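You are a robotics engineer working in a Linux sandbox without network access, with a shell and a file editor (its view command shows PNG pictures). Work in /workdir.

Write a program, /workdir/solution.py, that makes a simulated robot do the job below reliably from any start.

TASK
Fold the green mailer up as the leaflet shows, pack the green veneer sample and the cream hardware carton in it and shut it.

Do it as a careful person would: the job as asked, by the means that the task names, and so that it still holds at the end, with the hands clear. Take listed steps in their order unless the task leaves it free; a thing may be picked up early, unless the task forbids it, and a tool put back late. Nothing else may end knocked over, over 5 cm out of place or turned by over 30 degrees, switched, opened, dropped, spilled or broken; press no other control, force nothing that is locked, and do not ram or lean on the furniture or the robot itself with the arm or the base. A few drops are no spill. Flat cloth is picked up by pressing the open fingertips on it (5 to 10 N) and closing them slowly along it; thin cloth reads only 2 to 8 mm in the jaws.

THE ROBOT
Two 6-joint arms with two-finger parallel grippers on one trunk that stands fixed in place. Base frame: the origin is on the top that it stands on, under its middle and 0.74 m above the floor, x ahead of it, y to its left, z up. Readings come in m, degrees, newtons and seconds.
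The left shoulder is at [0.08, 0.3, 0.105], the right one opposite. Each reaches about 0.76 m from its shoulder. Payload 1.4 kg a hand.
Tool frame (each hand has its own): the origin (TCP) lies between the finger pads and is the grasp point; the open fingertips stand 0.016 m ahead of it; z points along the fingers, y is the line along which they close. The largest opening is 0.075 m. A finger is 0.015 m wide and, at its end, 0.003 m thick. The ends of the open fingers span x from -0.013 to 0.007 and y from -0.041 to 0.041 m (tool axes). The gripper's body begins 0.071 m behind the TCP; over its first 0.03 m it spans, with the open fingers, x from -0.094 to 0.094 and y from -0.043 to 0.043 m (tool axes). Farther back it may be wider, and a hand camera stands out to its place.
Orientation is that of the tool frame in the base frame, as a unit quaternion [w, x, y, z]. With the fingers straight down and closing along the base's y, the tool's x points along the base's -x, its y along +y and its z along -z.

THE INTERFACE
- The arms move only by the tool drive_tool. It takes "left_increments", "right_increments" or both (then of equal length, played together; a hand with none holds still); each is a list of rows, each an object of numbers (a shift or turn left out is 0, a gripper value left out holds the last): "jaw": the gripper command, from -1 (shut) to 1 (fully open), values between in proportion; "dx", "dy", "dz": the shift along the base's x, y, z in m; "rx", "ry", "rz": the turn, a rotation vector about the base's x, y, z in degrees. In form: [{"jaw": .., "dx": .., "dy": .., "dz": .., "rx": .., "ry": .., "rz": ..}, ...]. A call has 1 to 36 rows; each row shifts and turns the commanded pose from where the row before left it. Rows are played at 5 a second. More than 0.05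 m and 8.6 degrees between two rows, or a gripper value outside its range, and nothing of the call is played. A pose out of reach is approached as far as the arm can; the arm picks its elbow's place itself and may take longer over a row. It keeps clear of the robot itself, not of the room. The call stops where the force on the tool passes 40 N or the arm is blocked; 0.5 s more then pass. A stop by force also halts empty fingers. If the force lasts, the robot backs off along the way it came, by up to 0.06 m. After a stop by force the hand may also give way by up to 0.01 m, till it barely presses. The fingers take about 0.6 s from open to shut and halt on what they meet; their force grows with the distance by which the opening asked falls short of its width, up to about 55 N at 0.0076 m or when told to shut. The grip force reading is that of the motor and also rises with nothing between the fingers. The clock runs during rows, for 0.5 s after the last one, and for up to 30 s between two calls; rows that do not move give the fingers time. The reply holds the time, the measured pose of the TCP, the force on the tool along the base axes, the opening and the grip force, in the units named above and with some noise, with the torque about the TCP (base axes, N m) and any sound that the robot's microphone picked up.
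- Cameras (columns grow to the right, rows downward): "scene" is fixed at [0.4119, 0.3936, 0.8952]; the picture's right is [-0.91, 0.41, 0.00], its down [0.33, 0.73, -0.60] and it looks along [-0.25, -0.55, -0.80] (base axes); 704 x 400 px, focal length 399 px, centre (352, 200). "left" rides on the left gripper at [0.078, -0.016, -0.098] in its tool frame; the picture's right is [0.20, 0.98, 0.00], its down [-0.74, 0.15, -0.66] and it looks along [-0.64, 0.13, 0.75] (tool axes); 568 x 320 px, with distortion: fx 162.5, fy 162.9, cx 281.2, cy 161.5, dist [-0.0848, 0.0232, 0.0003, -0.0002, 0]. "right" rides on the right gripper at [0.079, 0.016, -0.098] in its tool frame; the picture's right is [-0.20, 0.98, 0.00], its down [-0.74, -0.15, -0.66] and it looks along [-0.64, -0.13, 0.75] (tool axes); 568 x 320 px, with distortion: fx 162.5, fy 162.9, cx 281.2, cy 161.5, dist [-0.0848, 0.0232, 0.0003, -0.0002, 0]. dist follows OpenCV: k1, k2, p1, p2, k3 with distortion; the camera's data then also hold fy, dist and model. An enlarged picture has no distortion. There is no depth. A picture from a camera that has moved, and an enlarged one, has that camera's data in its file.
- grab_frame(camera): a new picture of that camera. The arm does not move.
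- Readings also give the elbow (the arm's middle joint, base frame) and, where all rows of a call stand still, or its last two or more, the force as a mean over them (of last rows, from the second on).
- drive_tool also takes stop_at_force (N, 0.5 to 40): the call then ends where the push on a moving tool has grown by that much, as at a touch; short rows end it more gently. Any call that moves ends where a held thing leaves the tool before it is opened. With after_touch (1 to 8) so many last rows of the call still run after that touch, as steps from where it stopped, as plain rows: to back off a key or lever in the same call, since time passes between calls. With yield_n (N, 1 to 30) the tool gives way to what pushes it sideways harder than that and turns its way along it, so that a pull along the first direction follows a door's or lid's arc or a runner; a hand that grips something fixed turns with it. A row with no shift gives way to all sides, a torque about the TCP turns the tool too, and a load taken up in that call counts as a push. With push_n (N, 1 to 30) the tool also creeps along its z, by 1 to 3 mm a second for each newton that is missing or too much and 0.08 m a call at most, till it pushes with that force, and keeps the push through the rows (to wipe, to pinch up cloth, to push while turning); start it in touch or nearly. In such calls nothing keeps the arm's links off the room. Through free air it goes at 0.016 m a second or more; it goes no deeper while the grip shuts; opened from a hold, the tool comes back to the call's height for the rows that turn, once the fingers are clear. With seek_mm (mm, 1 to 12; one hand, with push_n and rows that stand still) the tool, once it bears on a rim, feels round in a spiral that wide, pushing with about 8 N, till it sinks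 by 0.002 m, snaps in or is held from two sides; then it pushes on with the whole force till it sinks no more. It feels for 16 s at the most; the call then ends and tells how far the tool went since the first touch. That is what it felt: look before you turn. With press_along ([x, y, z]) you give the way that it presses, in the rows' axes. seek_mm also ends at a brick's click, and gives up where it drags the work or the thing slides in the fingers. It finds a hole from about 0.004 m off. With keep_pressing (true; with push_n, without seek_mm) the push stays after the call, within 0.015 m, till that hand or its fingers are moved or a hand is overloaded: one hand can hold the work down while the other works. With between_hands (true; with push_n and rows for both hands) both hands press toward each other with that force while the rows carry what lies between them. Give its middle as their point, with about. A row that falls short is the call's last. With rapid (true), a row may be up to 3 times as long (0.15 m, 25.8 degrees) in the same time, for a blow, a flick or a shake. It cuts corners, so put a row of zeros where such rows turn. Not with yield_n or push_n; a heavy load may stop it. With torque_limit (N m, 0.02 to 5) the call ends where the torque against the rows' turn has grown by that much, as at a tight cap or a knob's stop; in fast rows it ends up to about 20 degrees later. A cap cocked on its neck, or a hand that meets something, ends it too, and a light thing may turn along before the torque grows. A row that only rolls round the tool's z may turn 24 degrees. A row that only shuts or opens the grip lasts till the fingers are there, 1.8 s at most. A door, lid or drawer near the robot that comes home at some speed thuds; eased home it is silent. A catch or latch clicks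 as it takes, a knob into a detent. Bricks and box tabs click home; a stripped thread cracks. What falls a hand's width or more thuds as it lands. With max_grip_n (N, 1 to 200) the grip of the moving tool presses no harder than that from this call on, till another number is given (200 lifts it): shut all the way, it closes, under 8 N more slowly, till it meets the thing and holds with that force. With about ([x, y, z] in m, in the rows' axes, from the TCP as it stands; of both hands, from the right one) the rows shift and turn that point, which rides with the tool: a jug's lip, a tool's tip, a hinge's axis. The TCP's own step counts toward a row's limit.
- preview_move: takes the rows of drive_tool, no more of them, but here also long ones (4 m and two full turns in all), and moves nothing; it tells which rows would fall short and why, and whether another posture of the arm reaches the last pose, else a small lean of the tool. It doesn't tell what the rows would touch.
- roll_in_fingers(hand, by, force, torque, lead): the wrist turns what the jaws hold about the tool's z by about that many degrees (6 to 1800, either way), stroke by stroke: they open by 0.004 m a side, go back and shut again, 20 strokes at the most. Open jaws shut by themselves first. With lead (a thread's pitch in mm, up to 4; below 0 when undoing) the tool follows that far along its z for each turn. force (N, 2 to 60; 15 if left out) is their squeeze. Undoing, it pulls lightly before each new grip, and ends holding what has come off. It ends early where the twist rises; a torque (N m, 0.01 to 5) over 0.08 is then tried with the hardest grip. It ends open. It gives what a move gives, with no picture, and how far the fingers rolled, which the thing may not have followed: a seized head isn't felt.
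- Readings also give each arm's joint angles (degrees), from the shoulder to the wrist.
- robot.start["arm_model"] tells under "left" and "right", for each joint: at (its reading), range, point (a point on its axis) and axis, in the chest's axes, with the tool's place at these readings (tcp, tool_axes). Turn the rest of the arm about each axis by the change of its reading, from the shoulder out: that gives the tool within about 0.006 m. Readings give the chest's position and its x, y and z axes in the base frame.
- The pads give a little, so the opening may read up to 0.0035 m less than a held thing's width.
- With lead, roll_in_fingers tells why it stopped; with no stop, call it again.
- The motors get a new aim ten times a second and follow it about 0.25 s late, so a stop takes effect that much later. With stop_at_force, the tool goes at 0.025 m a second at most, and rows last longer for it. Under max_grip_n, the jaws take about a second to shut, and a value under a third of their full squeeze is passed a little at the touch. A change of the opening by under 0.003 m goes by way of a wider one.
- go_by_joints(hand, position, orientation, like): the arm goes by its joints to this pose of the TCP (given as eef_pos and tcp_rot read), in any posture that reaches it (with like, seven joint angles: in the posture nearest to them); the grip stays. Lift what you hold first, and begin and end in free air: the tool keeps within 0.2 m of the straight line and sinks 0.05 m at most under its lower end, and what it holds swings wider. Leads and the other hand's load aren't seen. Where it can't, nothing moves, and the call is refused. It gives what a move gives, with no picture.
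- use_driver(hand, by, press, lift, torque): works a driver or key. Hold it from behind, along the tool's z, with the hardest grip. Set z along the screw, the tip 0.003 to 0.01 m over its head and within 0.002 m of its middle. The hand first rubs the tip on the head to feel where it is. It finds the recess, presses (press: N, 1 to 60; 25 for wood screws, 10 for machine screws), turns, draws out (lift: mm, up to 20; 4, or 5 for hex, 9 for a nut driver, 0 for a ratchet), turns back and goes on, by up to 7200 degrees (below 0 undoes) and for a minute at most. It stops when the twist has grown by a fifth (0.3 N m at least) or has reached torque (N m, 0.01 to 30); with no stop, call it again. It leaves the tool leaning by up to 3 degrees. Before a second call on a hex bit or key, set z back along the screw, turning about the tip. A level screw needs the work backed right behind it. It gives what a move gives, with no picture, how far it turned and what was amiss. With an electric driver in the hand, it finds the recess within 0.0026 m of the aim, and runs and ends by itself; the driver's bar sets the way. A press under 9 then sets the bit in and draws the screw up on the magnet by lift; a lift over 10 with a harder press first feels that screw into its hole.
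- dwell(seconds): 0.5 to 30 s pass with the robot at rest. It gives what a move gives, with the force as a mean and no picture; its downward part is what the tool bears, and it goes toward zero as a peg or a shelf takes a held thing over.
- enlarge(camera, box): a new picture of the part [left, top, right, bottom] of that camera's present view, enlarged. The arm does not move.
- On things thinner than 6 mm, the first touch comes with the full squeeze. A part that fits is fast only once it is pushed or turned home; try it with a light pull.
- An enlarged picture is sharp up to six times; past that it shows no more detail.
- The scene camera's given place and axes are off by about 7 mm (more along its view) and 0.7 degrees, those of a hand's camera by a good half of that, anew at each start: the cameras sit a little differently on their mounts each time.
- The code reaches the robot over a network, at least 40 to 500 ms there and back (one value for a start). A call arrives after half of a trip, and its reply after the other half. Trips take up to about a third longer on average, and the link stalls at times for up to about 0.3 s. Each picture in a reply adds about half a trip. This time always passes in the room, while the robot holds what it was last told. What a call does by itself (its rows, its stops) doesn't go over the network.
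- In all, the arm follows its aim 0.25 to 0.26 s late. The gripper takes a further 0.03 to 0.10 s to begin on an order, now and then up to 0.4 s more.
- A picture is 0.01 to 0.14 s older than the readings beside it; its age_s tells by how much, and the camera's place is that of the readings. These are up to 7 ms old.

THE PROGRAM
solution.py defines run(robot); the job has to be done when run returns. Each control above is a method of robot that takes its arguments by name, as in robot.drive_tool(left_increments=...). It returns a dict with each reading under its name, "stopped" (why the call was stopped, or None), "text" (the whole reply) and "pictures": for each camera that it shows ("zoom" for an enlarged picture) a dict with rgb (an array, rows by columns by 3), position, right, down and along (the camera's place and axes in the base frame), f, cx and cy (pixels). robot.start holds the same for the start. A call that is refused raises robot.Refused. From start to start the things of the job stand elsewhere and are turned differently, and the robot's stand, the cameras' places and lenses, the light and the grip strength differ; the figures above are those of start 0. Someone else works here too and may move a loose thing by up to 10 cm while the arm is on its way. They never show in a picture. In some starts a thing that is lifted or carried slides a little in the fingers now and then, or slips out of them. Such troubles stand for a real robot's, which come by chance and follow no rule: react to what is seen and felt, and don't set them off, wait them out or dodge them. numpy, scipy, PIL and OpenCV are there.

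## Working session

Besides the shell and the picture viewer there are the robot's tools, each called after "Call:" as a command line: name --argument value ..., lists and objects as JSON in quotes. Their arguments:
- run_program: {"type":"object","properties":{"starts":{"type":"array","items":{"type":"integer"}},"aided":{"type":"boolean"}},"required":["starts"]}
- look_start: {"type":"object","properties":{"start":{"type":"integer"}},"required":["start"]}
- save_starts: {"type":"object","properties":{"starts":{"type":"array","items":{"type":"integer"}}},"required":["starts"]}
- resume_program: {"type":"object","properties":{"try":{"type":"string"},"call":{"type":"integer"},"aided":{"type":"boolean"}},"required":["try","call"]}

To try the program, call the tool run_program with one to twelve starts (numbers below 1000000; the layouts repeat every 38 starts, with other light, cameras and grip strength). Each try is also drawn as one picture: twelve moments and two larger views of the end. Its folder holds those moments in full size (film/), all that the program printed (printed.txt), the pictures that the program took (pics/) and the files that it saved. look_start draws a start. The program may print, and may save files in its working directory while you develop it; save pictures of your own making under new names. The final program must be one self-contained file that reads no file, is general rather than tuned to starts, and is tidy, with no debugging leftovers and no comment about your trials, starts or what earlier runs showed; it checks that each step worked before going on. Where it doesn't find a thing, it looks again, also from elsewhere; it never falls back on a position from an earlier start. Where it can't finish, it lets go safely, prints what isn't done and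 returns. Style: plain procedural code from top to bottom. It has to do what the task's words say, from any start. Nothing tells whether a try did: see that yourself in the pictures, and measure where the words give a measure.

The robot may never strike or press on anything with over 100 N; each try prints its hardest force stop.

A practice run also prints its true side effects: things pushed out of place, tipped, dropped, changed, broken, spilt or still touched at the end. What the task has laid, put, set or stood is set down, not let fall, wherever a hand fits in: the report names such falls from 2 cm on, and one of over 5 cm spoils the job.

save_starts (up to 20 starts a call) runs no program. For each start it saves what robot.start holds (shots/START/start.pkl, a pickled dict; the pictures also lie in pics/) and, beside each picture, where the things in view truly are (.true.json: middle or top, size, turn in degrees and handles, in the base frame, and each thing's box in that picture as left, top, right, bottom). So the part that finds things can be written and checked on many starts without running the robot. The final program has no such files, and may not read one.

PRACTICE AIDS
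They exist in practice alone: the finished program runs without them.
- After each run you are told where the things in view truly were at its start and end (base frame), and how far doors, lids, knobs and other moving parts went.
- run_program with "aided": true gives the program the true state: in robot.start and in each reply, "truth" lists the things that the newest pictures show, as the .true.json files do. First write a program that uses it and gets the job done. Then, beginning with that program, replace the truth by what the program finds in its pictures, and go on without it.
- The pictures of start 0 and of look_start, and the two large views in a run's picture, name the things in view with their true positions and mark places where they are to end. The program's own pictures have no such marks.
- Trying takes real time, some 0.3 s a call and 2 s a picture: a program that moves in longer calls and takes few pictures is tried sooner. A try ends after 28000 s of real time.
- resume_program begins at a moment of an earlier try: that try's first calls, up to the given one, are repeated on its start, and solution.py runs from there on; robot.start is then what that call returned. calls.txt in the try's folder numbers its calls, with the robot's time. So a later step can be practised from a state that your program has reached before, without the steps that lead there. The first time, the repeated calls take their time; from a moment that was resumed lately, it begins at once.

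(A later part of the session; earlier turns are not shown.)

```bash
cd /workdir && cat src/4_see.py src/4b_find.py
```

```text
# ---------------------------------------------------------------- seeing

def rim_samples(step=0.005):
    rows = []
    for k, name in enumerate(NAMES):
        outline = PANELS[name]['outline']
        for a, b in zip(outline, np.roll(outline, -1, 0)):
            length = np.linalg.norm(b - a)
            n = max(1, int(length / step))
            for t in (np.arange(n) + 0.5) / n:
                p = a + (b - a) * t
                if not (name == 'front' and abs(p[0]) < 0.013 and p[1] < -0.1):
                    rows.append([k, *p, *(b - a) / length])
    return np.array(rows)


RIM = rim_samples()


def project(cam, points):
    d = (points - cam['p']) @ cam['R']
    z = np.maximum(d[..., 2], 1e-3)
    x, y = d[..., 0] / z, d[..., 1] / z
    k1, k2, p1, p2, k3 = cam['dist']
    r2 = np.minimum(x * x + y * y, 8)
    g = 1 + r2 * (k1 + r2 * (k2 + r2 * k3))
    return np.stack([cam['cx'] + cam['fx'] * (x * g + 2 * p1 * x * y + p2 * (r2 + 2 * x * x)),
                     cam['cy'] + cam['fy'] * (y * g + 2 * p2 * x * y + p1 * (r2 + 2 * y * y))], -1)


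def camera_of(picture):
    rgb = cv2.GaussianBlur(picture['rgb'].astype(np.float32), (0, 0), 0.7)
    return dict(rgb=rgb, p=np.array(picture['position'], float),
                R=np.column_stack([picture['right'], picture['down'], picture['along']]),
                fx=picture['f'], fy=picture.get('fy', picture['f']), cx=picture['cx'] - 0.5, cy=picture['cy'] - 0.5,
                dist=picture.get('dist', [0] * 5))


def panel_hits(frames, eye, points):
    """For each panel and each ray from the eye through a point: where it is hit (1 = at the point)."""
    hits = np.full((len(NAMES), len(points)), np.inf)
    for k, name in enumerate(NAMES):
        R, t = frames[name]
        o, d = (eye - t) @ R, (points - eye) @ R
        s = ((CARD if o[2] > 0 else 0) - o[2]) / (d[:, 2] + 1e-12)
        p = o[:2] + s[:, None] * d[:, :2]
        hits[k] = np.where((beyond_outline(name, p) < 0.0005) & (s > 0), s, np.inf)
    return hits


def hidden_by(spheres, eye, points):
    ray = points - eye
    length = np.linalg.norm(ray, axis=1)
    c = spheres[:, :3] - eye
    along = np.clip(ray @ c.T / length[:, None], 0, length[:, None])
    miss = (c * c).sum(1) - 2 * along * (ray @ c.T) / length[:, None] + along ** 2
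    return ((miss < spheres[:, 3] ** 2) & ((c * c).sum(1) > (spheres[:, 3] + 0.03) ** 2)).any(1)


def sample(image, uv):
    uv = uv.astype(np.float32)
    return cv2.remap(image, uv[..., 0], uv[..., 1], cv2.INTER_LINEAR, borderMode=cv2.BORDER_REPLICATE)


def greenness(rgb):
    return (rgb[..., 1] - rgb[..., 0]) / (rgb[..., 1] + rgb[..., 0] + 12)


def outline_in_view(frames, cam):
    """The points of the box's silhouette that the camera sees, with their normals in the picture."""
    k = RIM[:, 0].astype(int)
    R = np.array([frames[n][0] for n in NAMES])[k]
    t = np.array([frames[n][1] for n in NAMES])[k]
    facing = ((cam['p'] - t) * R[:, :, 2]).sum(1) > CARD / 2
    P = t + np.einsum('nij,nj->ni', R, np.c_[RIM[:, 1:3], facing * CARD])
    along = np.einsum('nij,nj->ni', R[:, :, :2], RIM[:, 3:5]) * np.where(facing, 1, -1)[:, None]
    ray = P - cam['p']
    out = np.cross(ray, along)
    out *= (3 / cam['fx'] * (ray @ cam['R'][:, 2]) / np.linalg.norm(out, axis=1) + 0.003 / np.linalg.norm(out, axis=1))[:, None]
    uv = project(cam, P)
    tangent = project(cam, P + 0.001 * along) - uv
    normal = np.c_[-tangent[:, 1], tangent[:, 0]] / (np.linalg.norm(tangent, axis=1)[:, None] + 1e-9)
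    height, width = cam['rgb'].shape[:2]
    ok = (ray @ cam['R'][:, 2] > 0.02) & (uv > 4).all(1) & (uv < (width - 5, height - 5)).all(1)
    ok &= np.isinf(panel_hits(frames, cam['p'], P + out)).all(0)
    ok &= ~hidden_by(cam['robot'], cam['p'], P)
    return k[ok], P[ok], uv[ok], normal[ok]


def edge_offsets(cam, uv, normal, reach):
    """How far along each normal the green ends, in pixels; nan where it does not."""
    t = np.arange(-reach - 3, reach + 3.1, 0.5)
    rgb = sample(cam['rgb'], uv[:, None] + t[None, :, None] * normal[:, None])
    green, excess = greenness(rgb), rgb[..., 1] - rgb[..., 0]
    drop = excess[:, 3:-7] - excess[:, 7:-3]
    real = (green[:, :-10] > 0.09) & (green[:, 10:] < 0.06)
    real[:, 1:-1] &= (drop[:, 1:-1] >= drop[:, 2:]) & (drop[:, 1:-1] >= drop[:, :-2])
    real &= drop > 0.35 * (excess[:, :-10] - excess[:, 10:])
    real[:, [0, -1]] = False
    t = t[5:-5]
    best = np.clip(np.where(real, -abs(t), -1e9).argmax(1), 1, len(t) - 2)
    i = np.arange(len(uv))
    a, b, c = drop[i, best - 1], drop[i, best], drop[i, best + 1]
    return np.where(real[i, best], t[best] + 0.25 * (a - c) / np.minimum(a - 2 * b + c, -1e-6), np.nan)


def ancestors(name):
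    return [] if name is None else [name] + ancestors(PANELS[name]['parent'])


MOVED_BY = {n: np.array([n in ancestors(m) for m in NAMES]) for n in NAMES}


def fit_box(box, cams, free, reaches=(24, 16, 10, 6, 4, 3, 3)):
    """Adjust the values named in free (name -> how far it may be off), and each camera, to the pictures."""
    box, cams, names = dict(box), [dict(c) for c in cams], list(free)
    sigma = np.r_[[free[n] for n in names], np.ravel([c['sigma'] for c in cams])]
    total = np.zeros(len(sigma))
    for reach in reaches:
        frames = panel_frames(box)
        rows, offsets = [np.zeros((0, len(sigma)))], [np.zeros(0)]
        for j, cam in enumerate(cams):
            k, P, uv, normal = outline_in_view(frames, cam)
            off = edge_offsets(cam, uv, normal, reach) if len(k) else np.zeros(0)
            cam['seen'] = (k, uv, normal, off)
            grad = np.stack([((project(cam, P + 1e-4 * e) - uv) * normal).sum(1) * 1e4 for e in np.eye(3)], 1)
            J = np.zeros((len(k), len(sigma)))
            for i, name in enumerate(names):
                if name in 'xy':
                    J[:, i] = grad[:, 'xy'.index(name)]
                    continue
                R, t = frames.get(name, frames['base'])
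                axis, at = (Z, t) if name == 'yaw' else (R @ PANELS[name]['axis'], t + R @ PANELS[name]['hinge'])
                J[:, i] = np.radians((np.cross(axis, P - at) * grad).sum(1)) * MOVED_BY.get(name, MOVED_BY['base'])[k]
            J[:, len(names) + 6 * j:][:, :6] = -np.c_[grad, np.radians(np.cross(P - cam['pivot'], grad))]
            rows.append(J[np.isfinite(off)])
            offsets.append(off[np.isfinite(off)])
        J, off = np.vstack(rows) * sigma, np.concatenate(offsets)
        step = np.zeros(len(sigma))
        for scale in (reach / 2, reach / 3, reach / 5, reach / 5):
            w = 0.25 / (1 + ((off - J @ step) / max(scale, 0.6)) ** 2) ** 2 / max(1, reach / 4) ** 2
            H = J.T @ (J * w[:, None]) + np.eye(len(sigma))
            step = np.linalg.solve(H, J.T @ (w * off) - total)
        total += step
        step = step * sigma
        for name, d in zip(names, step):
            box[name] += d
        for cam, d in zip(cams, step[len(names):].reshape(-1, 6)):
            turn = turn_of(d[3:])
            cam['p'], cam['R'] = cam['pivot'] + d[:3] + turn @ (cam['p'] - cam['pivot']), turn @ cam['R']
            cam['pivot'] = cam['pivot'] + d[:3]
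    return box, cams, np.linalg.inv(H) * np.outer(sigma, sigma)


def hand_camera(cam):
    """Set a hand's camera where the arm's errors, as far as they are known, put it."""
    error = STATE['error'][cam['name']]
    p, R = true_forward(cam['name'], cam['q'])[:2]
    return dict(cam, p=p + R @ (cam['mount'][0] + error[6:9]), R=R @ turn_of(error[9:12]) @ cam['mount'][1], pivot=p)


def view_of(name, picture):
    """A picture with its camera's corrected place, and the balls of the robot that may hide things in it."""
    cam = dict(camera_of(picture), name=name, sigma=STATE['doubt'][name],
               robot=np.vstack([POST] + [arm_balls(hand, joints(hand), opening(hand)) for hand in SIDE]))
    if name == 'scene':
        p, R = STATE.setdefault('scene', (cam['p'], cam['R']))
        return dict(cam, p=p, R=R, pivot=p)
    p, R = read_pose(name)
    mount = STATE['mount'].setdefault(name, ((cam['p'] - p) @ R, Rotation.from_matrix(R.T @ cam['R']).as_matrix()))
    return hand_camera(dict(cam, q=joints(name), mount=mount))


def snap(name):
    return view_of(name, STATE['robot'].grab_frame(camera=name)['pictures'][name])


def agreement(cam):
    """The share of the expected outline that was found in the picture."""
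    off = cam['seen'][3]
    return (abs(off) < 1.2).sum() / (len(off) + 10)


def solve_errors(sightings, places):
    """Find both arms' errors, and the mailer's places, from where the hands' cameras saw it."""
    hands = list(SIDE)
    spread = np.r_[ERROR_SPREAD, ERROR_SPREAD, [0.03, 0.03, 5] * len(places)]
    guess = np.r_[ERROR_GUESS, ERROR_GUESS, np.ravel(places)]
    values = np.r_[STATE['error'][hands[0]], STATE['error'][hands[1]], np.ravel(places)]
    for round_ in range(6):
        H, g = np.diag(spread ** -2.0), (guess - values) / spread ** 2
        for cam, k, seen_p, seen_R, doubt in sightings:
            x, y, yaw = values[34 + 3 * k:][:3]
            now, middle = hand_camera(cam), np.array([x, y, 0])
            p, R, joint_places, axes = true_forward(cam['name'], cam['q'])
            turn = rot(Z, yaw) @ seen_R @ now['R'].T
            miss = np.r_[middle + rot(Z, yaw) @ seen_p + turn @ (p - now['p']) - p, turn_between(np.eye(3), turn)]

            def turning(about, at):
                return np.c_[np.radians(np.cross(about, p - at)), about].T
            J = np.zeros((6, len(values)))
            J[:, 17 * hands.index(cam['name']):][:, :17] = np.c_[
                turning(axes, joint_places), np.r_[R, 0 * R], turning(R.T, now['p']), np.eye(6, 3),
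                turning(np.eye(2, 3), foot_of(cam['name']))]
            J[:, 34 + 3 * k:][:, :3] = -np.c_[np.eye(6, 2), turning(Z[None], middle)]
            weight = np.linalg.inv(doubt + np.diag([0.0005] * 3 + [0.1] * 3) ** 2)
            if round_ > 1:
                weight /= 1 + miss @ weight @ miss / 12
            H += J.T @ weight @ J
            g += J.T @ weight @ miss
        values = values + np.linalg.solve(H, g)
        STATE['error'] = {hands[0]: values[:17], hands[1]: values[17:34]}
    return values[34:].reshape(-1, 3)


# ---------------------------------------------------------------- finding things

def put(points, poses):
    """Points in a thing's own axes, at each of the poses (x, y, yaw)."""
    x, y, yaw = np.moveaxis(np.asarray(poses, float), -1, 0)[..., None]
    u, v, z = points.T
    return np.stack([x + u * cos(yaw) - v * sin(yaw), y + u * sin(yaw) + v * cos(yaw), z + 0 * x], -1)


def lattice(*ranges):
    return np.stack(np.meshgrid(*ranges, indexing='ij'), -1).reshape(-1, len(ranges))


def rays(cam, uv):
    K = np.array([[cam['fx'], 0, cam['cx']], [0, cam['fy'], cam['cy']], [0, 0, 1]])
    flat = cv2.undistortPoints(uv.astype(float)[:, None], K, np.array(cam['dist'], float))[:, 0]
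    return np.c_[flat, np.ones(len(flat))] @ cam['R'].T


def clear_view(cam):
    """A picture that is 1 where the robot does not hide the view and 0 elsewhere."""
    height, width = cam['rgb'].shape[:2]
    rows, columns = np.arange(1.5, height, 4), np.arange(1.5, width, 4)
    ray = rays(cam, lattice(rows, columns)[:, ::-1])
    ends = cam['p'] + ray * (cam['p'][2] / np.maximum(-ray[:, 2:], 0.05))
    clear = ~hidden_by(cam['robot'], cam['p'], ends).reshape(len(rows), -1)
    clear[[0, -1]] = clear[:, [0, -1]] = False
    return cv2.resize(clear.astype(np.float32), (width, height), interpolation=cv2.INTER_NEAREST)


def best_pose(score, poses, steps, tries=12):
    """The pose that scores highest, and its score: the best of the given ones are refined in ever smaller steps."""
    scores = np.concatenate([score(part) for part in np.array_split(poses, len(poses) // 5000 + 1)])
    poses = poses[np.argsort(-scores)[:tries]]
    for share in (0.7, 0.5, 0.35, 0.25, 0.15, 0.1, 0.05):
        near = poses[:, None] + share * np.array(steps) * lattice(*[(0, -1, 1)] * 3)
        scores = score(near.reshape(-1, 3)).reshape(len(poses), -1)
        poses = near[np.arange(len(poses)), scores.argmax(1)]
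    return poses[scores.max(1).argmax()], scores.max()


def green_pattern(cam, green, plain, threshold):
    """A score for poses, up to 1 where the first points fall on green and the others do not."""
    image = cv2.GaussianBlur(np.tanh((greenness(cam['rgb']) - threshold) / 0.05) * clear_view(cam), (0, 0), 1)
    points, weights = np.vstack([green, plain]), np.repeat([0.5 / len(green), -0.5 / len(plain)], [len(green), len(plain)])
    return lambda poses: sample(image, project(cam, put(points, poses))) @ weights


def find_blank(cam):
    spots = lattice(np.arange(-0.245, 0.25, 0.035), np.arange(-0.14, 0.32, 0.035), [CARD])
    distance = card_distance(panel_frames(FLAT), spots)
    score = green_pattern(cam, spots[distance < 0.001], spots[abs(distance - 0.02) < 0.017], 0.09)
    places = lattice(np.arange(-0.1, 0.7, 0.025), np.arange(-0.7, 0.7, 0.025), [0])
    near = cv2.dilate(greenness(cam['rgb']), np.ones((41, 41)))
    places = places[sample(near, project(cam, places[None]))[0] > 0.09]
    return best_pose(score, (places[:, None] + lattice([0], [0], range(-180, 180, 10))).reshape(-1, 3), (0.025, 0.025, 10))


def find_leaflet(cam, blank):
    """The leaflet faces the blank and is known by its nine green drawings. Its pose is that of its foot edge; it leans back toward v."""
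    def on_board(spots):
        return np.array(spots) / 1000 @ [[1, 0, 0], [0, cos(63), sin(63)]]
    drawings = [(-153, 214), (-52, 225), (50, 222), (149, 225), (-156, 130), (-51, 133), (48, 138), (-100, 50), (102, 46)]
    paper = [(-102, 245), (0, 240), (100, 240), (-102, 135), (-7, 145), (115, 135), (170, 135), (-15, 48), (20, 48), (-180, 48),
             (185, 48), (-175, 180), (-85, 182), (50, 182), (150, 175), (-185, 85), (0, 90), (150, 100), (50, 280), (180, 280)]
    score = green_pattern(cam, on_board(drawings), on_board(paper), np.median(greenness(cam['rgb'])) + 0.055)
    yaws = lattice(blank[:1], blank[1:2], range(-180, 180, 6))
    poses = put(lattice(np.arange(-0.25, 0.25, 0.015), np.arange(0.18, 0.5, 0.015), [0]), yaws) + yaws[:, None] * Z
    return best_pose(score, poses.reshape(-1, 3), (0.015, 0.015, 6))
```

```bash
cd /workdir && for f in dev/x.py dev/h.py dev/x1.py dev/x2.py dev/x2b.py dev/x3.py dev/x6_lid.py dev/mock.py dev/lib.py mk mo rs lg; do echo "### $f"; cat $f; done
```

```text
### dev/x.py
# ---- experiment helpers
import pickle,traceback,re
from PIL import Image
np.set_printoptions(precision=4,suppress=True,linewidth=170)
DBG=dict(T={},pics=[],seen=set(),n=0)
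def log(*a):
    if 'f' not in DBG: DBG['f']=open('log.txt','w')
    print(*a,file=DBG['f']); DBG['f'].flush()
TN={'front':'front wall','back':'back wall','lid':'lid','tuck':'tuck flap'}
for t_,s_ in (('+','right'),('-','left')): TN.update({'outer'+t_:s_+' outer wall','top'+t_:s_+' wall top','inner'+t_:s_+' inner wall','front ear'+t_:s_+' front ear','back ear'+t_:s_+' back ear','wing'+t_:s_+' lid wing'})
SH=lambda n:''.join(w[0] for w in n.split())+n[-1] if n[-1] in '+-' else n[0].upper()
def tbox(T=None):
    T=T or DBG['T']; m=T['green mailer']
    b=dict(STATE.get('box',FLAT),x=m['centre'][0],y=m['centre'][1],yaw=m['yaw'],**{n:T['green mailer '+t]['now'] for n,t in TN.items() if 'green mailer '+t in T})
    return b
def sbox(b,names=NAMES[1:]): return 'M%.0f,%.0f,%.0f '%(b['x']*1000,b['y']*1000,b['yaw'])+' '.join('%s=%.0f'%(SH(n),b[n]) for n in names if abs(b[n])>0.9)
def tstate():
    if 'green mailer' not in DBG['T']: return ''
    b=tbox(); old=DBG.setdefault('old',dict(FLAT)); ch=[n for n in NAMES[1:] if abs(b[n]-old[n])>1.4]; old.update({n:b[n] for n in ch}); t=DBG['T']['green mailer']['tilt']
    return 'M%.0f,%.0f,%.0f '%(b['x']*1000,b['y']*1000,b['yaw'])+('STALE ' if DBG.get('stale') else '')+('tilt%d '%t if t else '')+' '.join('%s=%.0f'%(SH(n),b[n]) for n in ch)
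def keep(): DBG.setdefault('states',{})[DBG['n']]=pickle.dumps({k:v for k,v in STATE.items() if k not in('robot','reading','heard')})
class Spy:
    def __init__(s,r): s.r=r; s.start=r.start; s.Refused=r.Refused; s.upd(r.start)
    def upd(s,r):
        L=r.get('truth') or []
        for x in L: DBG['T'][x['name']]=x
        if L: DBG['stale']='green mailer' not in [x['name'] for x in L]
    def __getattr__(s,n):
        def f(**k):
            keep(); r=getattr(s.r,n)(**k); s.upd(r); DBG['n']+=1
            ex=[l for l in r.get('text','').split('\n') if l and not re.match('time|left_|right_|chest|left joints|right joints|stops so far',l)]
            if ex and n in('drive_tool','dwell'): log('  !',DBG['n'],re.sub(r'\(the readings are.*one','',' | '.join(ex))[:200])
            for c,p in (r.get('pictures') or {}).items(): DBG['pics'].append((DBG['n'],k.get('camera'),p,{a:b for a,b in STATE['reading'].items() if a not in('pictures','truth')},dict(DBG['T'])))
            return r
        return f
def say(tag,h=None):
    s=''
    if h:
        w=STATE['way'][h]; p,R=true_forward(h,joints(h))[:2]; B=rot(Z,STATE['box']['yaw']); r=STATE['reading']
        s='%s err%s rot%s F%s w%.1f g%.0f'%(h[0],np.round(1000*(p+R@w['at']-w['p']-w['R']@w['at'])@B).astype(int),np.round(turn_between(w['R'],R)@B).astype(int),np.round(np.array(r[h+'_contact_force'])@B).astype(int),1000*opening(h),r[h+'_grip_force'])
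    log('#%d'%DBG['n'],tag,s,tstate())
def shot(name,cam='scene',at=(0,0,0.05),rad=0.16):
    if cam!='scene': im=STATE['robot'].grab_frame(camera=cam)['pictures'][cam]['rgb']
    else:
        c=DBG.get('sc') or DBG.setdefault('sc',snap('scene')); b=STATE['box']; p=rot(Z,b['yaw'])@at+[b['x'],b['y'],0]; uv=project(c,p); s=rad*c['fx']/np.linalg.norm(p-c['p'])
        im=STATE['robot'].enlarge(camera='scene',box=[int(max(0,uv[0]-s)),int(max(0,uv[1]-s)),int(min(704,uv[0]+s)),int(min(400,uv[1]+s))])['pictures']['zoom']['rgb']
    Image.fromarray(im).save(name+'.png')
def sync():
    if not mock(): STATE['box']=tbox()
    return STATE['box']
def begin(robot,**saved):
    STATE.update(robot=Spy(robot),reading=robot.start,error={h:ERROR_GUESS for h in SIDE},command={},way={},mount={},clicks=0,obstacles=np.zeros((0,4)),doubt={n:[0.0008]*3+[0.15]*3 for n in('left','right','scene')})
    STATE.update(saved)
    if 'left_eef_pos' not in robot.start: pause(0.5)
    for h in SIDE: take_pose(h)
    DBG['sc']=snap('scene'); STATE['box']=dict(FLAT,**saved['box']) if 'box' in saved else tbox(); sync()
def run(robot):
    try: main(robot)
    except Exception: log('\n'.join(l[:140] for l in traceback.format_exc().split('\n') if not re.match(r'\s*[~^]',l))[-600:])
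    finally: keep(); pickle.dump(DBG['pics'],open('pics.pkl','wb')); pickle.dump(DBG['states'],open('states.pkl','wb'))
def rm(h,ways):
    q=postures(h,ways); m=np.minimum(q-JOINT_LOW,JOINT_HIGH-q); i,j=np.unravel_index(m.argmin(),m.shape); return '%.0f(J%d@%d)'%(m.min(),j+1,i)
PARK=np.array([-10,-20,103,70,90,0.])
def qway(h,q,w=OPEN):
    p,R=true_forward(h,np.array(q,float))[:2]; return step(p+R@TIP,R,w)
def park(h): travel(h,qway(h,PARK))
import contextlib
@contextlib.contextmanager
def tr(*hs):
    try: yield
    except Trouble as e:
        log('TROUBLE',str(e)[:40],'line',traceback.extract_tb(e.__traceback__)[1].line[:60])
        for h in hs: let_go(h)
def jr(h,ways): return joint_room(postures(h,ways)).min()
def ar(h,ways,w=0): return 1000*arm_room(h,postures(h,ways),w).min()
def gap2(A,B):
    a,b=arm_balls('left',postures('left',A),0),arm_balls('right',postures('right',B),0); return 1000*min(ball_gap(i,j) for i,j in zip(a,b))
_play=play
def play(tracks,**o):
    for h,(q,w) in tracks.items():
        m=joint_room(q)
        if m.min()<2: log('@ tight',h,'row',m.argmin(),'of',len(q),np.round(q[m.argmin()]),[f.line[:50] for f in traceback.extract_stack() if f.name=='main'])
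    _play(tracks,**o)
def mock(): return type(STATE['robot'].r).__name__=='Mock'
def assume(h,way):
    if mock(): STATE['robot'].r.P[h]=forward(h,postures(h,[way])[0])[:2]; STATE['robot'].r.w[h]=way['width']; pause(0.5)
    STATE['way'][h]=way; STATE['command'][h]=postures(h,[way])[0]
def resume(robot):
    STATE.update(pickle.loads(RES),robot=Spy(robot),reading=robot.start,clicks=0); DBG['n']=RES_N
    if mock():
        for h in SIDE: assume(h,STATE['way'][h])
    if 'left_eef_pos' not in robot.start: pause(0.5)
    DBG['sc']=snap('scene'); return sync()
### dev/h.py
SD={'left':-1,'right':1}
def at(h,ways): return on_box(mirrored(ways,SD[h]),STATE['box'])
def look():
    snap('scene')
    if DBG.get('stale'): shot('z',rad=.13)
    return sync()
def hold(h,to=90):
    f=min(88,STATE['box']['front']+8); g=front_hold(f,0,0.04)
    visit(h,at(h,[backed_off(g,0.06),g]+[front_hold(f)]*3+[front_hold(to,press=12)]),rest=1,max_grip_n=200); look(); say('hold',h)
def unhold(h,f=70):
    g=front_hold(f,0,0.04); move(h,at(h,[front_hold(f),g,g,backed_off(g,0.06)]))
def ear(h,wall):
    with tr(h):
        ways=at(h,ear_path(wall)); visit(h,ways[:-2]); look(); say(wall,h); move(h,ways[-2:]); look(); say('off')
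def ehold(h,n):
    b=STATE['box']; f,e=b[n],b[n+' ear'+'+-'[h=='left']]+3; g=ear_hold(n,f,e,0.03)
    visit(h,at(h,[backed_off(g,0.06),g]+[ear_hold(n,f,e)]*3+[ear_hold(n,f+3,press=8)]),rest=1,max_grip_n=200); look(); say('ehold',h)
def unehold(h,n): g=ear_hold(n,86,width=0.016); move(h,at(h,[g,g,backed_off(g,0.06)]))
def fine_state(s='+'): b=tbox(); log('    o%.1f t%.1f i%.1f F%.1f B%.1f'%(b['outer'+s],b['top'+s],b['inner'+s],b['front'],b['back']))
def lift_flap(h):
    o=OTHER[h]; H=lambda *a,**k:at(o,[front_hold(*a,**k)])
    ways=at(h,side_path()); visit(h,ways[:2]); move(o,H(70,0.075),rest=1)
    move(h,ways[2:3]); move_hands({h:ways[3:4]*3,o:H(60,0.025)+H(54)+H(54,press=8)}); look(); say('down',o)
def shift(h,*pose,f=85):
    move(h,at(h,[front_hold(f)])); STATE['box'].update(zip(('x','y','yaw'),pose)); move(h,at(h,[front_hold(f),front_hold(f,press=10)])); look(); say('moved',h)
def tips(h,tag=''):
    look(); b=tbox(); s='+-'[h=='left']; B=rot(Z,b['yaw']); p,R=true_forward(h,joints(h))[:2]; w=opening(h); r=STATE['reading']
    log('#%d'%DBG['n'],tag,*[np.round(1000*(p+R@(TIP+k*SD[h]*w/2*Y)-[b['x'],b['y'],0])@B).astype(int) for k in(1,-1)],'w%.1f g%.0f'%(1000*w,r[h+'_grip_force']),np.round(np.array(r[h+'_contact_force'])@B).astype(int),'o%.0f t%.0f i%.0f F%.0f B%.0f'%(b['outer'+s],b['top'+s],b['inner'+s],b['front'],b['back']))
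def pack(name,z):
    t=DBG['T'][name]; c=np.array(t['centre']); h='left' if c[1]>0 else 'right'; b=STATE['box']; best=(-99,)
    for turn,flip,lean in product((0,180),(0,180),(-15,0,15)):
        g=step([0,0,0.003],rot(Z,turn)@leaning(lean,0,0),0); o=dict(g,width=OPEN)
        A=on_box([backed_off(o,.05),o,g,g,g,g,g,backed_off(g,.1,Z)],dict(x=c[0],y=c[1],yaw=t['yaw']))
        g=backed_off(g,z,Z); o=dict(g,width=.06)
        Bw=on_box([backed_off(g,.1-z,Z),backed_off(g,.01,Z),dict(g,pace=.006),g,o,o,backed_off(o,.1-z,Z)],dict(b,yaw=b['yaw']+flip))
        sc=min(jr(h,A+Bw),ar(h,A+Bw))
        if sc>best[0]: best=(sc,A,Bw)
    _,A,Bw=best; visit(h,A,max_grip_n=30); say('got',h); visit(h,Bw); park(h); look(); say('packed'); log(np.round(DBG['T'][name]['centre'],3))
def wing(h):
    ways=at(h,wing_path()); visit(h,ways[:-3]); look(); say('wing',h); move(h,ways[-3:]); look(); say('off')
def lt(h,tag=''):
    look(); b=tbox(); B=rot(Z,b['yaw']); p,R=true_forward(h,joints(h))[:2]
    log('#%d'%DBG['n'],tag,np.round(1000*(p+R@TIP-[b['x'],b['y'],0])@B).astype(int),np.round(np.array(STATE['reading'][h+'_contact_force'])@B).astype(int),tstate())
### dev/x1.py
def main(robot):
    begin(robot,**CAL); park('left'); h='right'
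    for n in range(5):
      snap(h); say('off'); box=sync()
      if box['front']>38: break
      with tr(h):
        H=np.array([-0.03,-0.0565,0]); ways=pinch_lift_path(H,-Y,0.0608*cos(box['front']),-X,55)
        visit(h,on_box(ways[:-4],box),max_grip_n=22); say('top',h)
        move(h,on_box(ways[-4:],box))
    with tr(h):
      box=sync(); ax=lambda t:tool_axes(-Y*sin(t)-Z*cos(t),-X); f=np.sign(ax(0)[:,1]@Y); heel=H+[0,0.004,0.003]
      move(h,on_box([step(heel+0.05*Z,ax(0),0.06,f),step(heel+0.008*Z,ax(0),0.06,f),step(heel,ax(0),0.06,f,-12*Z,pace=0.005)],box),max_grip_n=22); say('heel',h)
      for w in (0.04,0.02,0.003):
        move(h,on_box([step(heel,ax(0),w,f,-12*Z,pace=0.005)],box)); say(w,h)
      for t in (30,58):
        move(h,on_box([step(H+0.0015*Z-0.009*ax(t)[:,2],ax(t),0,0,-4*Z,0.02)],box),max_grip_n=200); say(t,h)
      shot('b')
      move(h,on_box([step(H+0.0015*Z-0.011*ax(-6)[:,2],ax(-6),w,pace=0.02) for w in (0,0.04)],box),rest=2); say('open',h)
      move(h,[backed_off(STATE['way'][h],0.08)])
    park(h); shot('c'); say('parked'); box=sync()
    P=poses_through((box['x'],box['y'],box['yaw']),(0.3,0,box['yaw']-10),(0.3,0,-60),(0.21,0,-90)); h,n=slide(P); log(h,n,len(P)); park(h); shot('e',rad=0.3); box=sync(); say(''); h='left'
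    for n in range(3):
      with tr(h):
        box=sync(); ways=pinch_lift_path(np.array([-0.106,0.0565,0]),Y,0.0555*cos(box['back']),-X,50)
        visit(h,on_box(ways[:-4],box),max_grip_n=22); shot(f'f{n}',h); say('top',h)
        move(h,on_box(ways[-4:-2]+[dict(ways[-2],width=ways[0]['width']),dict(ways[-1],width=ways[0]['width'])],box)); shot(f'g{n}'); say('off')
      if tbox()['back']>14: break
### dev/x2.py
def main(robot):
    begin(robot,**CAL,box=dict(x=.27,y=-.016,yaw=-87,front=65))
    box=sync(); H=lambda t,z=0,w=0:dict(backed_off(on_panel(grip(0.03,-0.078,112,-1),'front',box,front=t),z,Z),width=w)
    visit('right',[backed_off(H(78,0,0.06),0.06),H(78,0,0.06),H(70),H(70),H(70)]); box=dict(box,x=.25,y=-.02,yaw=-90)
    W=lambda t,w,a=-17:on_panel(grip(-0.105,0.175,a,-1),'wing-',box,back=t,**{'wing-':w})
    U,V=rot(Z,box['yaw']).T[:2]; g=backed_off(W(0,28),1,0.038*Z-0.015*V); pre=dict(backed_off(W(0,30,0),1,-0.08*U+0.04*Z-0.015*V),width=OPEN)
    travel('left',pre)
    for z in (0.12,0.145,0.17):
        move('right',[H(52,z)],rest=3); shot('a',rad=0.25); say('lifted','right')
        move('left',[dict(g,width=OPEN)]); shot('b','left')
        move('left',[g],rest=2); say('gripped','left')
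        if opening('left')>0.001: break
        move('left',[dict(g,width=OPEN),pre])
    for t,f in ((24,80),(50,90),(75,90),(100,75),(120,65),(128,65),(70,65)):
        move_hands({'left':[W(t,28-28*t/125)],'right':[H(f)]}); snap('scene'); say(t,'left')
        if t==120: shot('c',rad=0.25)
    g=dict(W(65,8),width=0.06); move('left',[g,g,backed_off(g,0.06)]); sync(); park('left'); shot('d',rad=0.25); say('done')
### dev/x2b.py
def main(robot):
    begin(robot,**CAL,box=dict(x=.25,y=-.02,yaw=-90,front=65))
    box=dict(FLAT,x=.25,y=-.02,yaw=-90); H=lambda t,z=0,w=0:dict(backed_off(on_panel(grip(0.03,-0.078,112,-1),'front',box,front=t),z,Z),width=w)
    W=lambda t,w,F=0,lid=0:on_panel(dict(grip(-0.105,0.17,-17,-1),force=F*Z),'wing-',box,back=t,lid=lid,**{'wing-':w})
    V=rot(Z,box['yaw'])[:,1]
    if hasattr(robot,'rep'): travel('right',H(52,.12)); travel('left',backed_off(W(0,28),.038,Z))
    for h in SIDE: STATE['way'][h]['width']=0
    move_hands({'left':[W(18,25)],'right':[H(68)]}); say('down','left')
    P=on_box([step([0.03,-0.025,CARD+0.002],on_panel(grip(0,0,112,-1),'front',FLAT,front=65)['R'],0,force=-16*Z,pace=0.01)],box)[0]
    move('right',[H(68,0,0.025),H(68,0,0.025),backed_off(H(68,0,0.025),0.06),backed_off(P,0.08),backed_off(P,0.018,Z),backed_off(P,0.002,Z),P],rest=2); say('press','right')
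    snap('scene'); b=sync(); box=dict(box,x=b['x'],y=b['y'],yaw=b['yaw'])
    def W2(t,w,F,wd=0.03):
        R=grip(0,0,-17,-1)['R']; return on_panel(step([-0.1,0.173,0],R,wd,-np.sign(R[2,1]),F*Z,0.02),'wing-',box,back=t,**{'wing-':w})
    for t,w,F in ((20,25,0),(45,20,1.5),(70,12,1.5),(95,5,1.5),(118,0,1.5),(126,0,2),(134,0,2),(60,5,0)):
        move('left',[W2(t,w,F)]); snap('scene'); say(t,'left')
        if t==134: shot('c',rad=0.25)
    g=W2(52,5,0,0.06); move('left',[g,g,backed_off(g,0.06)]); sync(); park('left'); shot('d',rad=0.25); say('done')
### dev/x3.py
def main(robot):
    DBG['n']=63; begin(robot,**CAL,box=dict(x=.24,y=-.018,yaw=-91,front=60,back=63))
    box=dict(FLAT,x=.25,y=-.02,yaw=-90)
    def W2(t,w,F,a,wd=0.03):
        R=grip(0,0,a,-1)['R']; return on_panel(step([-0.1,0.173,0],R,wd,-np.sign(R[2,1]),F*Z,0.02),'wing-',box,back=t,**{'wing-':w})
    assume('right',on_box(press_path(),box)[-1]); assume('left',W2(118,0,1.5,-17))
    box=dict(FLAT,x=.24,y=-.018,yaw=-91)
    for t,w,F,a in ((124,0,2,-35),(132,0,2,-45),(95,8,0,-30),(60,15,0,-17)):
        move('left',[W2(t,w,F,a)]); snap('scene'); say(t,'left')
    g=W2(55,15,0,-17,0.06); move('left',[g,g,backed_off(g,0.07)]); snap('scene'); box=sync(); say('back')
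    for h,s in (('left',-1),('right',1)):
        if s==1:
            move('right',on_box(press_path()[2::-1],box)); park('right'); visit('left',on_box(mirrored(press_path(),-1),box)); say('press','left')
        for wall in ('front','back'):
            with tr(h):
                ways=on_box(mirrored(ear_path(wall,box[wall]),s),box)
                visit(h,ways[:-2]); shot(f'a{s}{wall}'); say(wall,h); move(h,ways[-2:]); snap('scene'); box=sync(); say('off')
    park('right'); move('left',on_box(mirrored(press_path(),-1)[2::-1],box)); park('left'); shot('d',rad=0.25); say('done')
### dev/x6_lid.py
def main(robot):
    resume(robot); h,o='right','left'
    def two(T):
        A,K=at(h,T),at(o,[backer(w['force'][1]) for w in T])
        for a,k in zip(A,K): move_hands({h:[a],o:[k]}); lt(h)
    W=at(h,wing_path()); visit(h,[backed_off(W[9],.03)]+W[9:12]); lt(h,'in'); move(h,W[12:15],max_grip_n=200); look(); say('nip',h); move(h,W[15:]); lt(h,'out'); unhold(o,88); park(o); look()
    P=at(h,lid_path()); visit(h,P[:5]); lt(h,'30')
    for w in P[5:]: move(h,[w]); lt(h)
    out=backed_off(backer(),.06,unit(Y+3*Z)); visit(o,at(o,[out,backer()])); lt(h,'backer'); T=crease_path()
    move(h,[backed_off(STATE['way'][h],.01,Z)]+at(h,[backed_off(T[0],.015,Z)])); two(T); shot('a',rad=.13)
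    move_hands({h:at(h,[in_front(-75,78,-6,out=18),in_front(-105,85,-12,out=18)]),o:at(o,[backer()]*2)}); lt(h,'creased'); b=STATE['box']
    assert mock() or b['tuck']>40
    T=tuck_path(*((b['lid'],b['tuck']) if not mock() else (52,64))); move(h,at(h,[backed_off(T[0],.025,unit(Z-Y))])); two(T)
    S=at(h,shut_path()); move_hands({h:S[:1],o:at(o,[backer()])}); lt(h,'off'); move(h,S[1:-2]); lt(h,'shut'); move(h,S[-2:])
    move(o,at(o,[out])); park(o); park(h); pause(20); shot('b',rad=.13); say('end')
### dev/mock.py
"""kinematic stand-in: python3 dev/mock.py START [file]"""
import sys,os,pickle,json,numpy as np,time
from scipy.spatial.transform import Rotation as Ro
K={}; exec(open('/workdir/dev/kin.py').read(),K)
class Mock:
    class Refused(Exception): pass
    def __init__(s,n):
        s.start=pickle.load(open(f'/workdir/shots/{n}/start.pkl','rb')); s.start['truth']=json.load(open(f'/workdir/shots/{n}/pics/000_scene.true.json'))['things']
        s.P={h:(np.array(s.start[h+'_eef_pos']),Ro.from_quat(s.start[h+'_tcp_rot'],scalar_first=True).as_matrix()) for h in('left','right')}; s.w={'left':.075,'right':.075}; s.t=0; s.calls=0
    def rep(s,text=''):
        s.calls+=1; r=dict(time=s.t,stopped=None,text=text,truth=s.start['truth'],pictures={})
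        for h,(p,R) in s.P.items():
            r.update({h+'_eef_pos':list(p),h+'_tcp_rot':list(Ro.from_matrix(R).as_quat(scalar_first=True)),h+'_contact_force':[0,0,0],h+'_mean force':[0,0,0],h+'_moment':[0,0,0],h+'_width':s.w[h],h+'_grip_force':0,h+'_joint angles':list(np.insert(K['ik'](h,p,R)[0],2,0))})
        return r
    def go_by_joints(s,hand,position,orientation,like): s.P[hand]=(np.array(position),Ro.from_quat(orientation,scalar_first=True).as_matrix()); return s.rep()
    def dwell(s,seconds): s.t+=seconds; return s.rep()
    def drive_tool(s,**k):
        text=''
        for h in s.P:
            rows=k.get(h+'_increments')
            if rows is None: continue
            assert 1<=len(rows)<=36
            for i,d in enumerate(rows):
                t=np.array([d.get(a,0) for a in('dx','dy','dz')]); w=np.array([d.get(a,0) for a in('rx','ry','rz')])
                if np.linalg.norm(t)>0.05 or np.linalg.norm(w)>8.6: raise s.Refused(f'row too long {t} {w}')
                p,R=s.P[h]; p=p+t; R=Ro.from_rotvec(w,degrees=True).as_matrix()@R; q,m=K['ik'](h,p,R)
                if m<-1: text=f'{h} hand out of reach {np.round(q)}'; break
                s.P[h]=(p,R)
                if 'jaw' in d: s.w[h]=(d['jaw']+1)*.0375
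            s.t+=len(rows)*.2+.5
        return s.rep(text)
    def grab_frame(s,camera): return dict(pictures={camera:s.start['pictures'][camera]},truth=s.start['truth'])
    def enlarge(s,camera,box): return dict(pictures={'zoom':s.start['pictures'][camera]},truth=s.start['truth'])
if __name__=='__main__':
    os.makedirs('/workdir/tmp/mock',exist_ok=True); src=open(sys.argv[2] if len(sys.argv)>2 else '/workdir/solution.py').read(); os.chdir('/workdir/tmp/mock')
    g={}; exec(compile(src,'/workdir/solution.py','exec'),g); m=Mock(int(sys.argv[1])); t=time.time(); g['run'](m); print('mock: sim %.0f s, %d calls, cpu %.1f s'%(m.t,m.calls,time.time()-t))
### dev/lib.py
import glob as _g
for _f in sorted(_g.glob('/workdir/src/*.py'))+['/workdir/dev/x.py']: exec(compile(open(_f).read(),_f,'exec'))
STATE.update(error={h:ERROR_GUESS for h in SIDE},command={},way={},mount={},heard='',obstacles=np.zeros((0,4)),doubt={n:[0.01]*3+[4]*3 for n in('left','right','scene')})
def grid(xs,ys,ws): return np.stack(np.meshgrid(xs,ys,ws,indexing='ij'),-1)
def scan(h,ways,G,w=0):
    """min(joint room, arm room mm+5) of box-frame ways over pose grid G"""
    p=np.array([a['p'] for a in ways]); R=np.array([a['R'] for a in ways]); g=G.reshape(-1,3); B=rot(Z,g[:,2])[:,None]
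    q=inverse(h,(B@p[...,None])[...,0]+np.c_[g[:,:2],0*g[:,0]][:,None],B@R); m=joint_room(q).min(1); ok=m>0
    if ok.any(): m[ok]=np.minimum(m[ok],1000*arm_room(h,q[ok],w).min(1)+5)
    return m.reshape(G.shape[:-1])
def show(S,G):
    for j in range(G.shape[1])[::-1]: print('%5.2f'%G[0,j,0,1],' | '.join(''.join('.' if v<3 else str(min(9,int(v//3))) for v in S[i,j]) for i in range(G.shape[0])))
import json
def start_of(n):
    s=pickle.load(open(f'/workdir/shots/{n}/start.pkl','rb')); T={}
    for c in ('left','right','scene'):
        for t in json.load(open(f'/workdir/shots/{n}/pics/000_{c}.true.json'))['things']: T[t['name']]=t
    STATE['reading']=s; STATE.pop('scene',0); return view_of('scene',s['pictures']['scene']),T
def sheet(ims,cols,name='a'):
    ims=[np.clip(i,0,255).astype(np.uint8) for i in ims]; ims+=[0*ims[0]]*(-len(ims)%cols)
    Image.fromarray(np.vstack([np.hstack(ims[i:i+cols]) for i in range(0,len(ims),cols)])).save(f'/workdir/tmp/{name}.png')
### mk
#!/bin/bash
cd /workdir; if [ -z "$1" ]; then cat src/*.py > solution.py; else cat src/*.py dev/x.py "$@" > solution.py; fi
### mo
#!/bin/bash
# build + mock: ./mo START files...
s=$1; shift; cd /workdir; ./mk "$@" && python3 dev/mock.py $s; grep -E -B3 'Error|Trouble|Refused' tmp/mock/log.txt | cut -c1-160; grep -E 'TROUBLE|^@' tmp/mock/log.txt | cut -c1-200; true
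### rs
#!/usr/bin/env python3
import sys,glob,pickle
d=glob.glob('/workdir/runs/%03d_*%s'%(int(sys.argv[1]),sys.argv[3] if len(sys.argv)>3 else ''))[0]; n=int(sys.argv[2])
open('/workdir/dev/res.py','w').write('RES=%r\nRES_N=%d\n'%(pickle.load(open(d+'/states.pkl','rb'))[n],n))
### lg
#!/bin/bash
if [ -z "$1" ] || [ "$1" = "-" ]; then n=$(ls /workdir/runs | tail -1 | cut -c1-3); else n=$(printf %03d $1); fi
for d in /workdir/runs/${n}_*$2; do echo "== $(basename $d)"; sed 's/  */ /g; s/\[ /[/g; s/ \]/]/g; s/stops so far: [0-9]*, the hardest at [0-9]* N//' $d/log.txt; done
```

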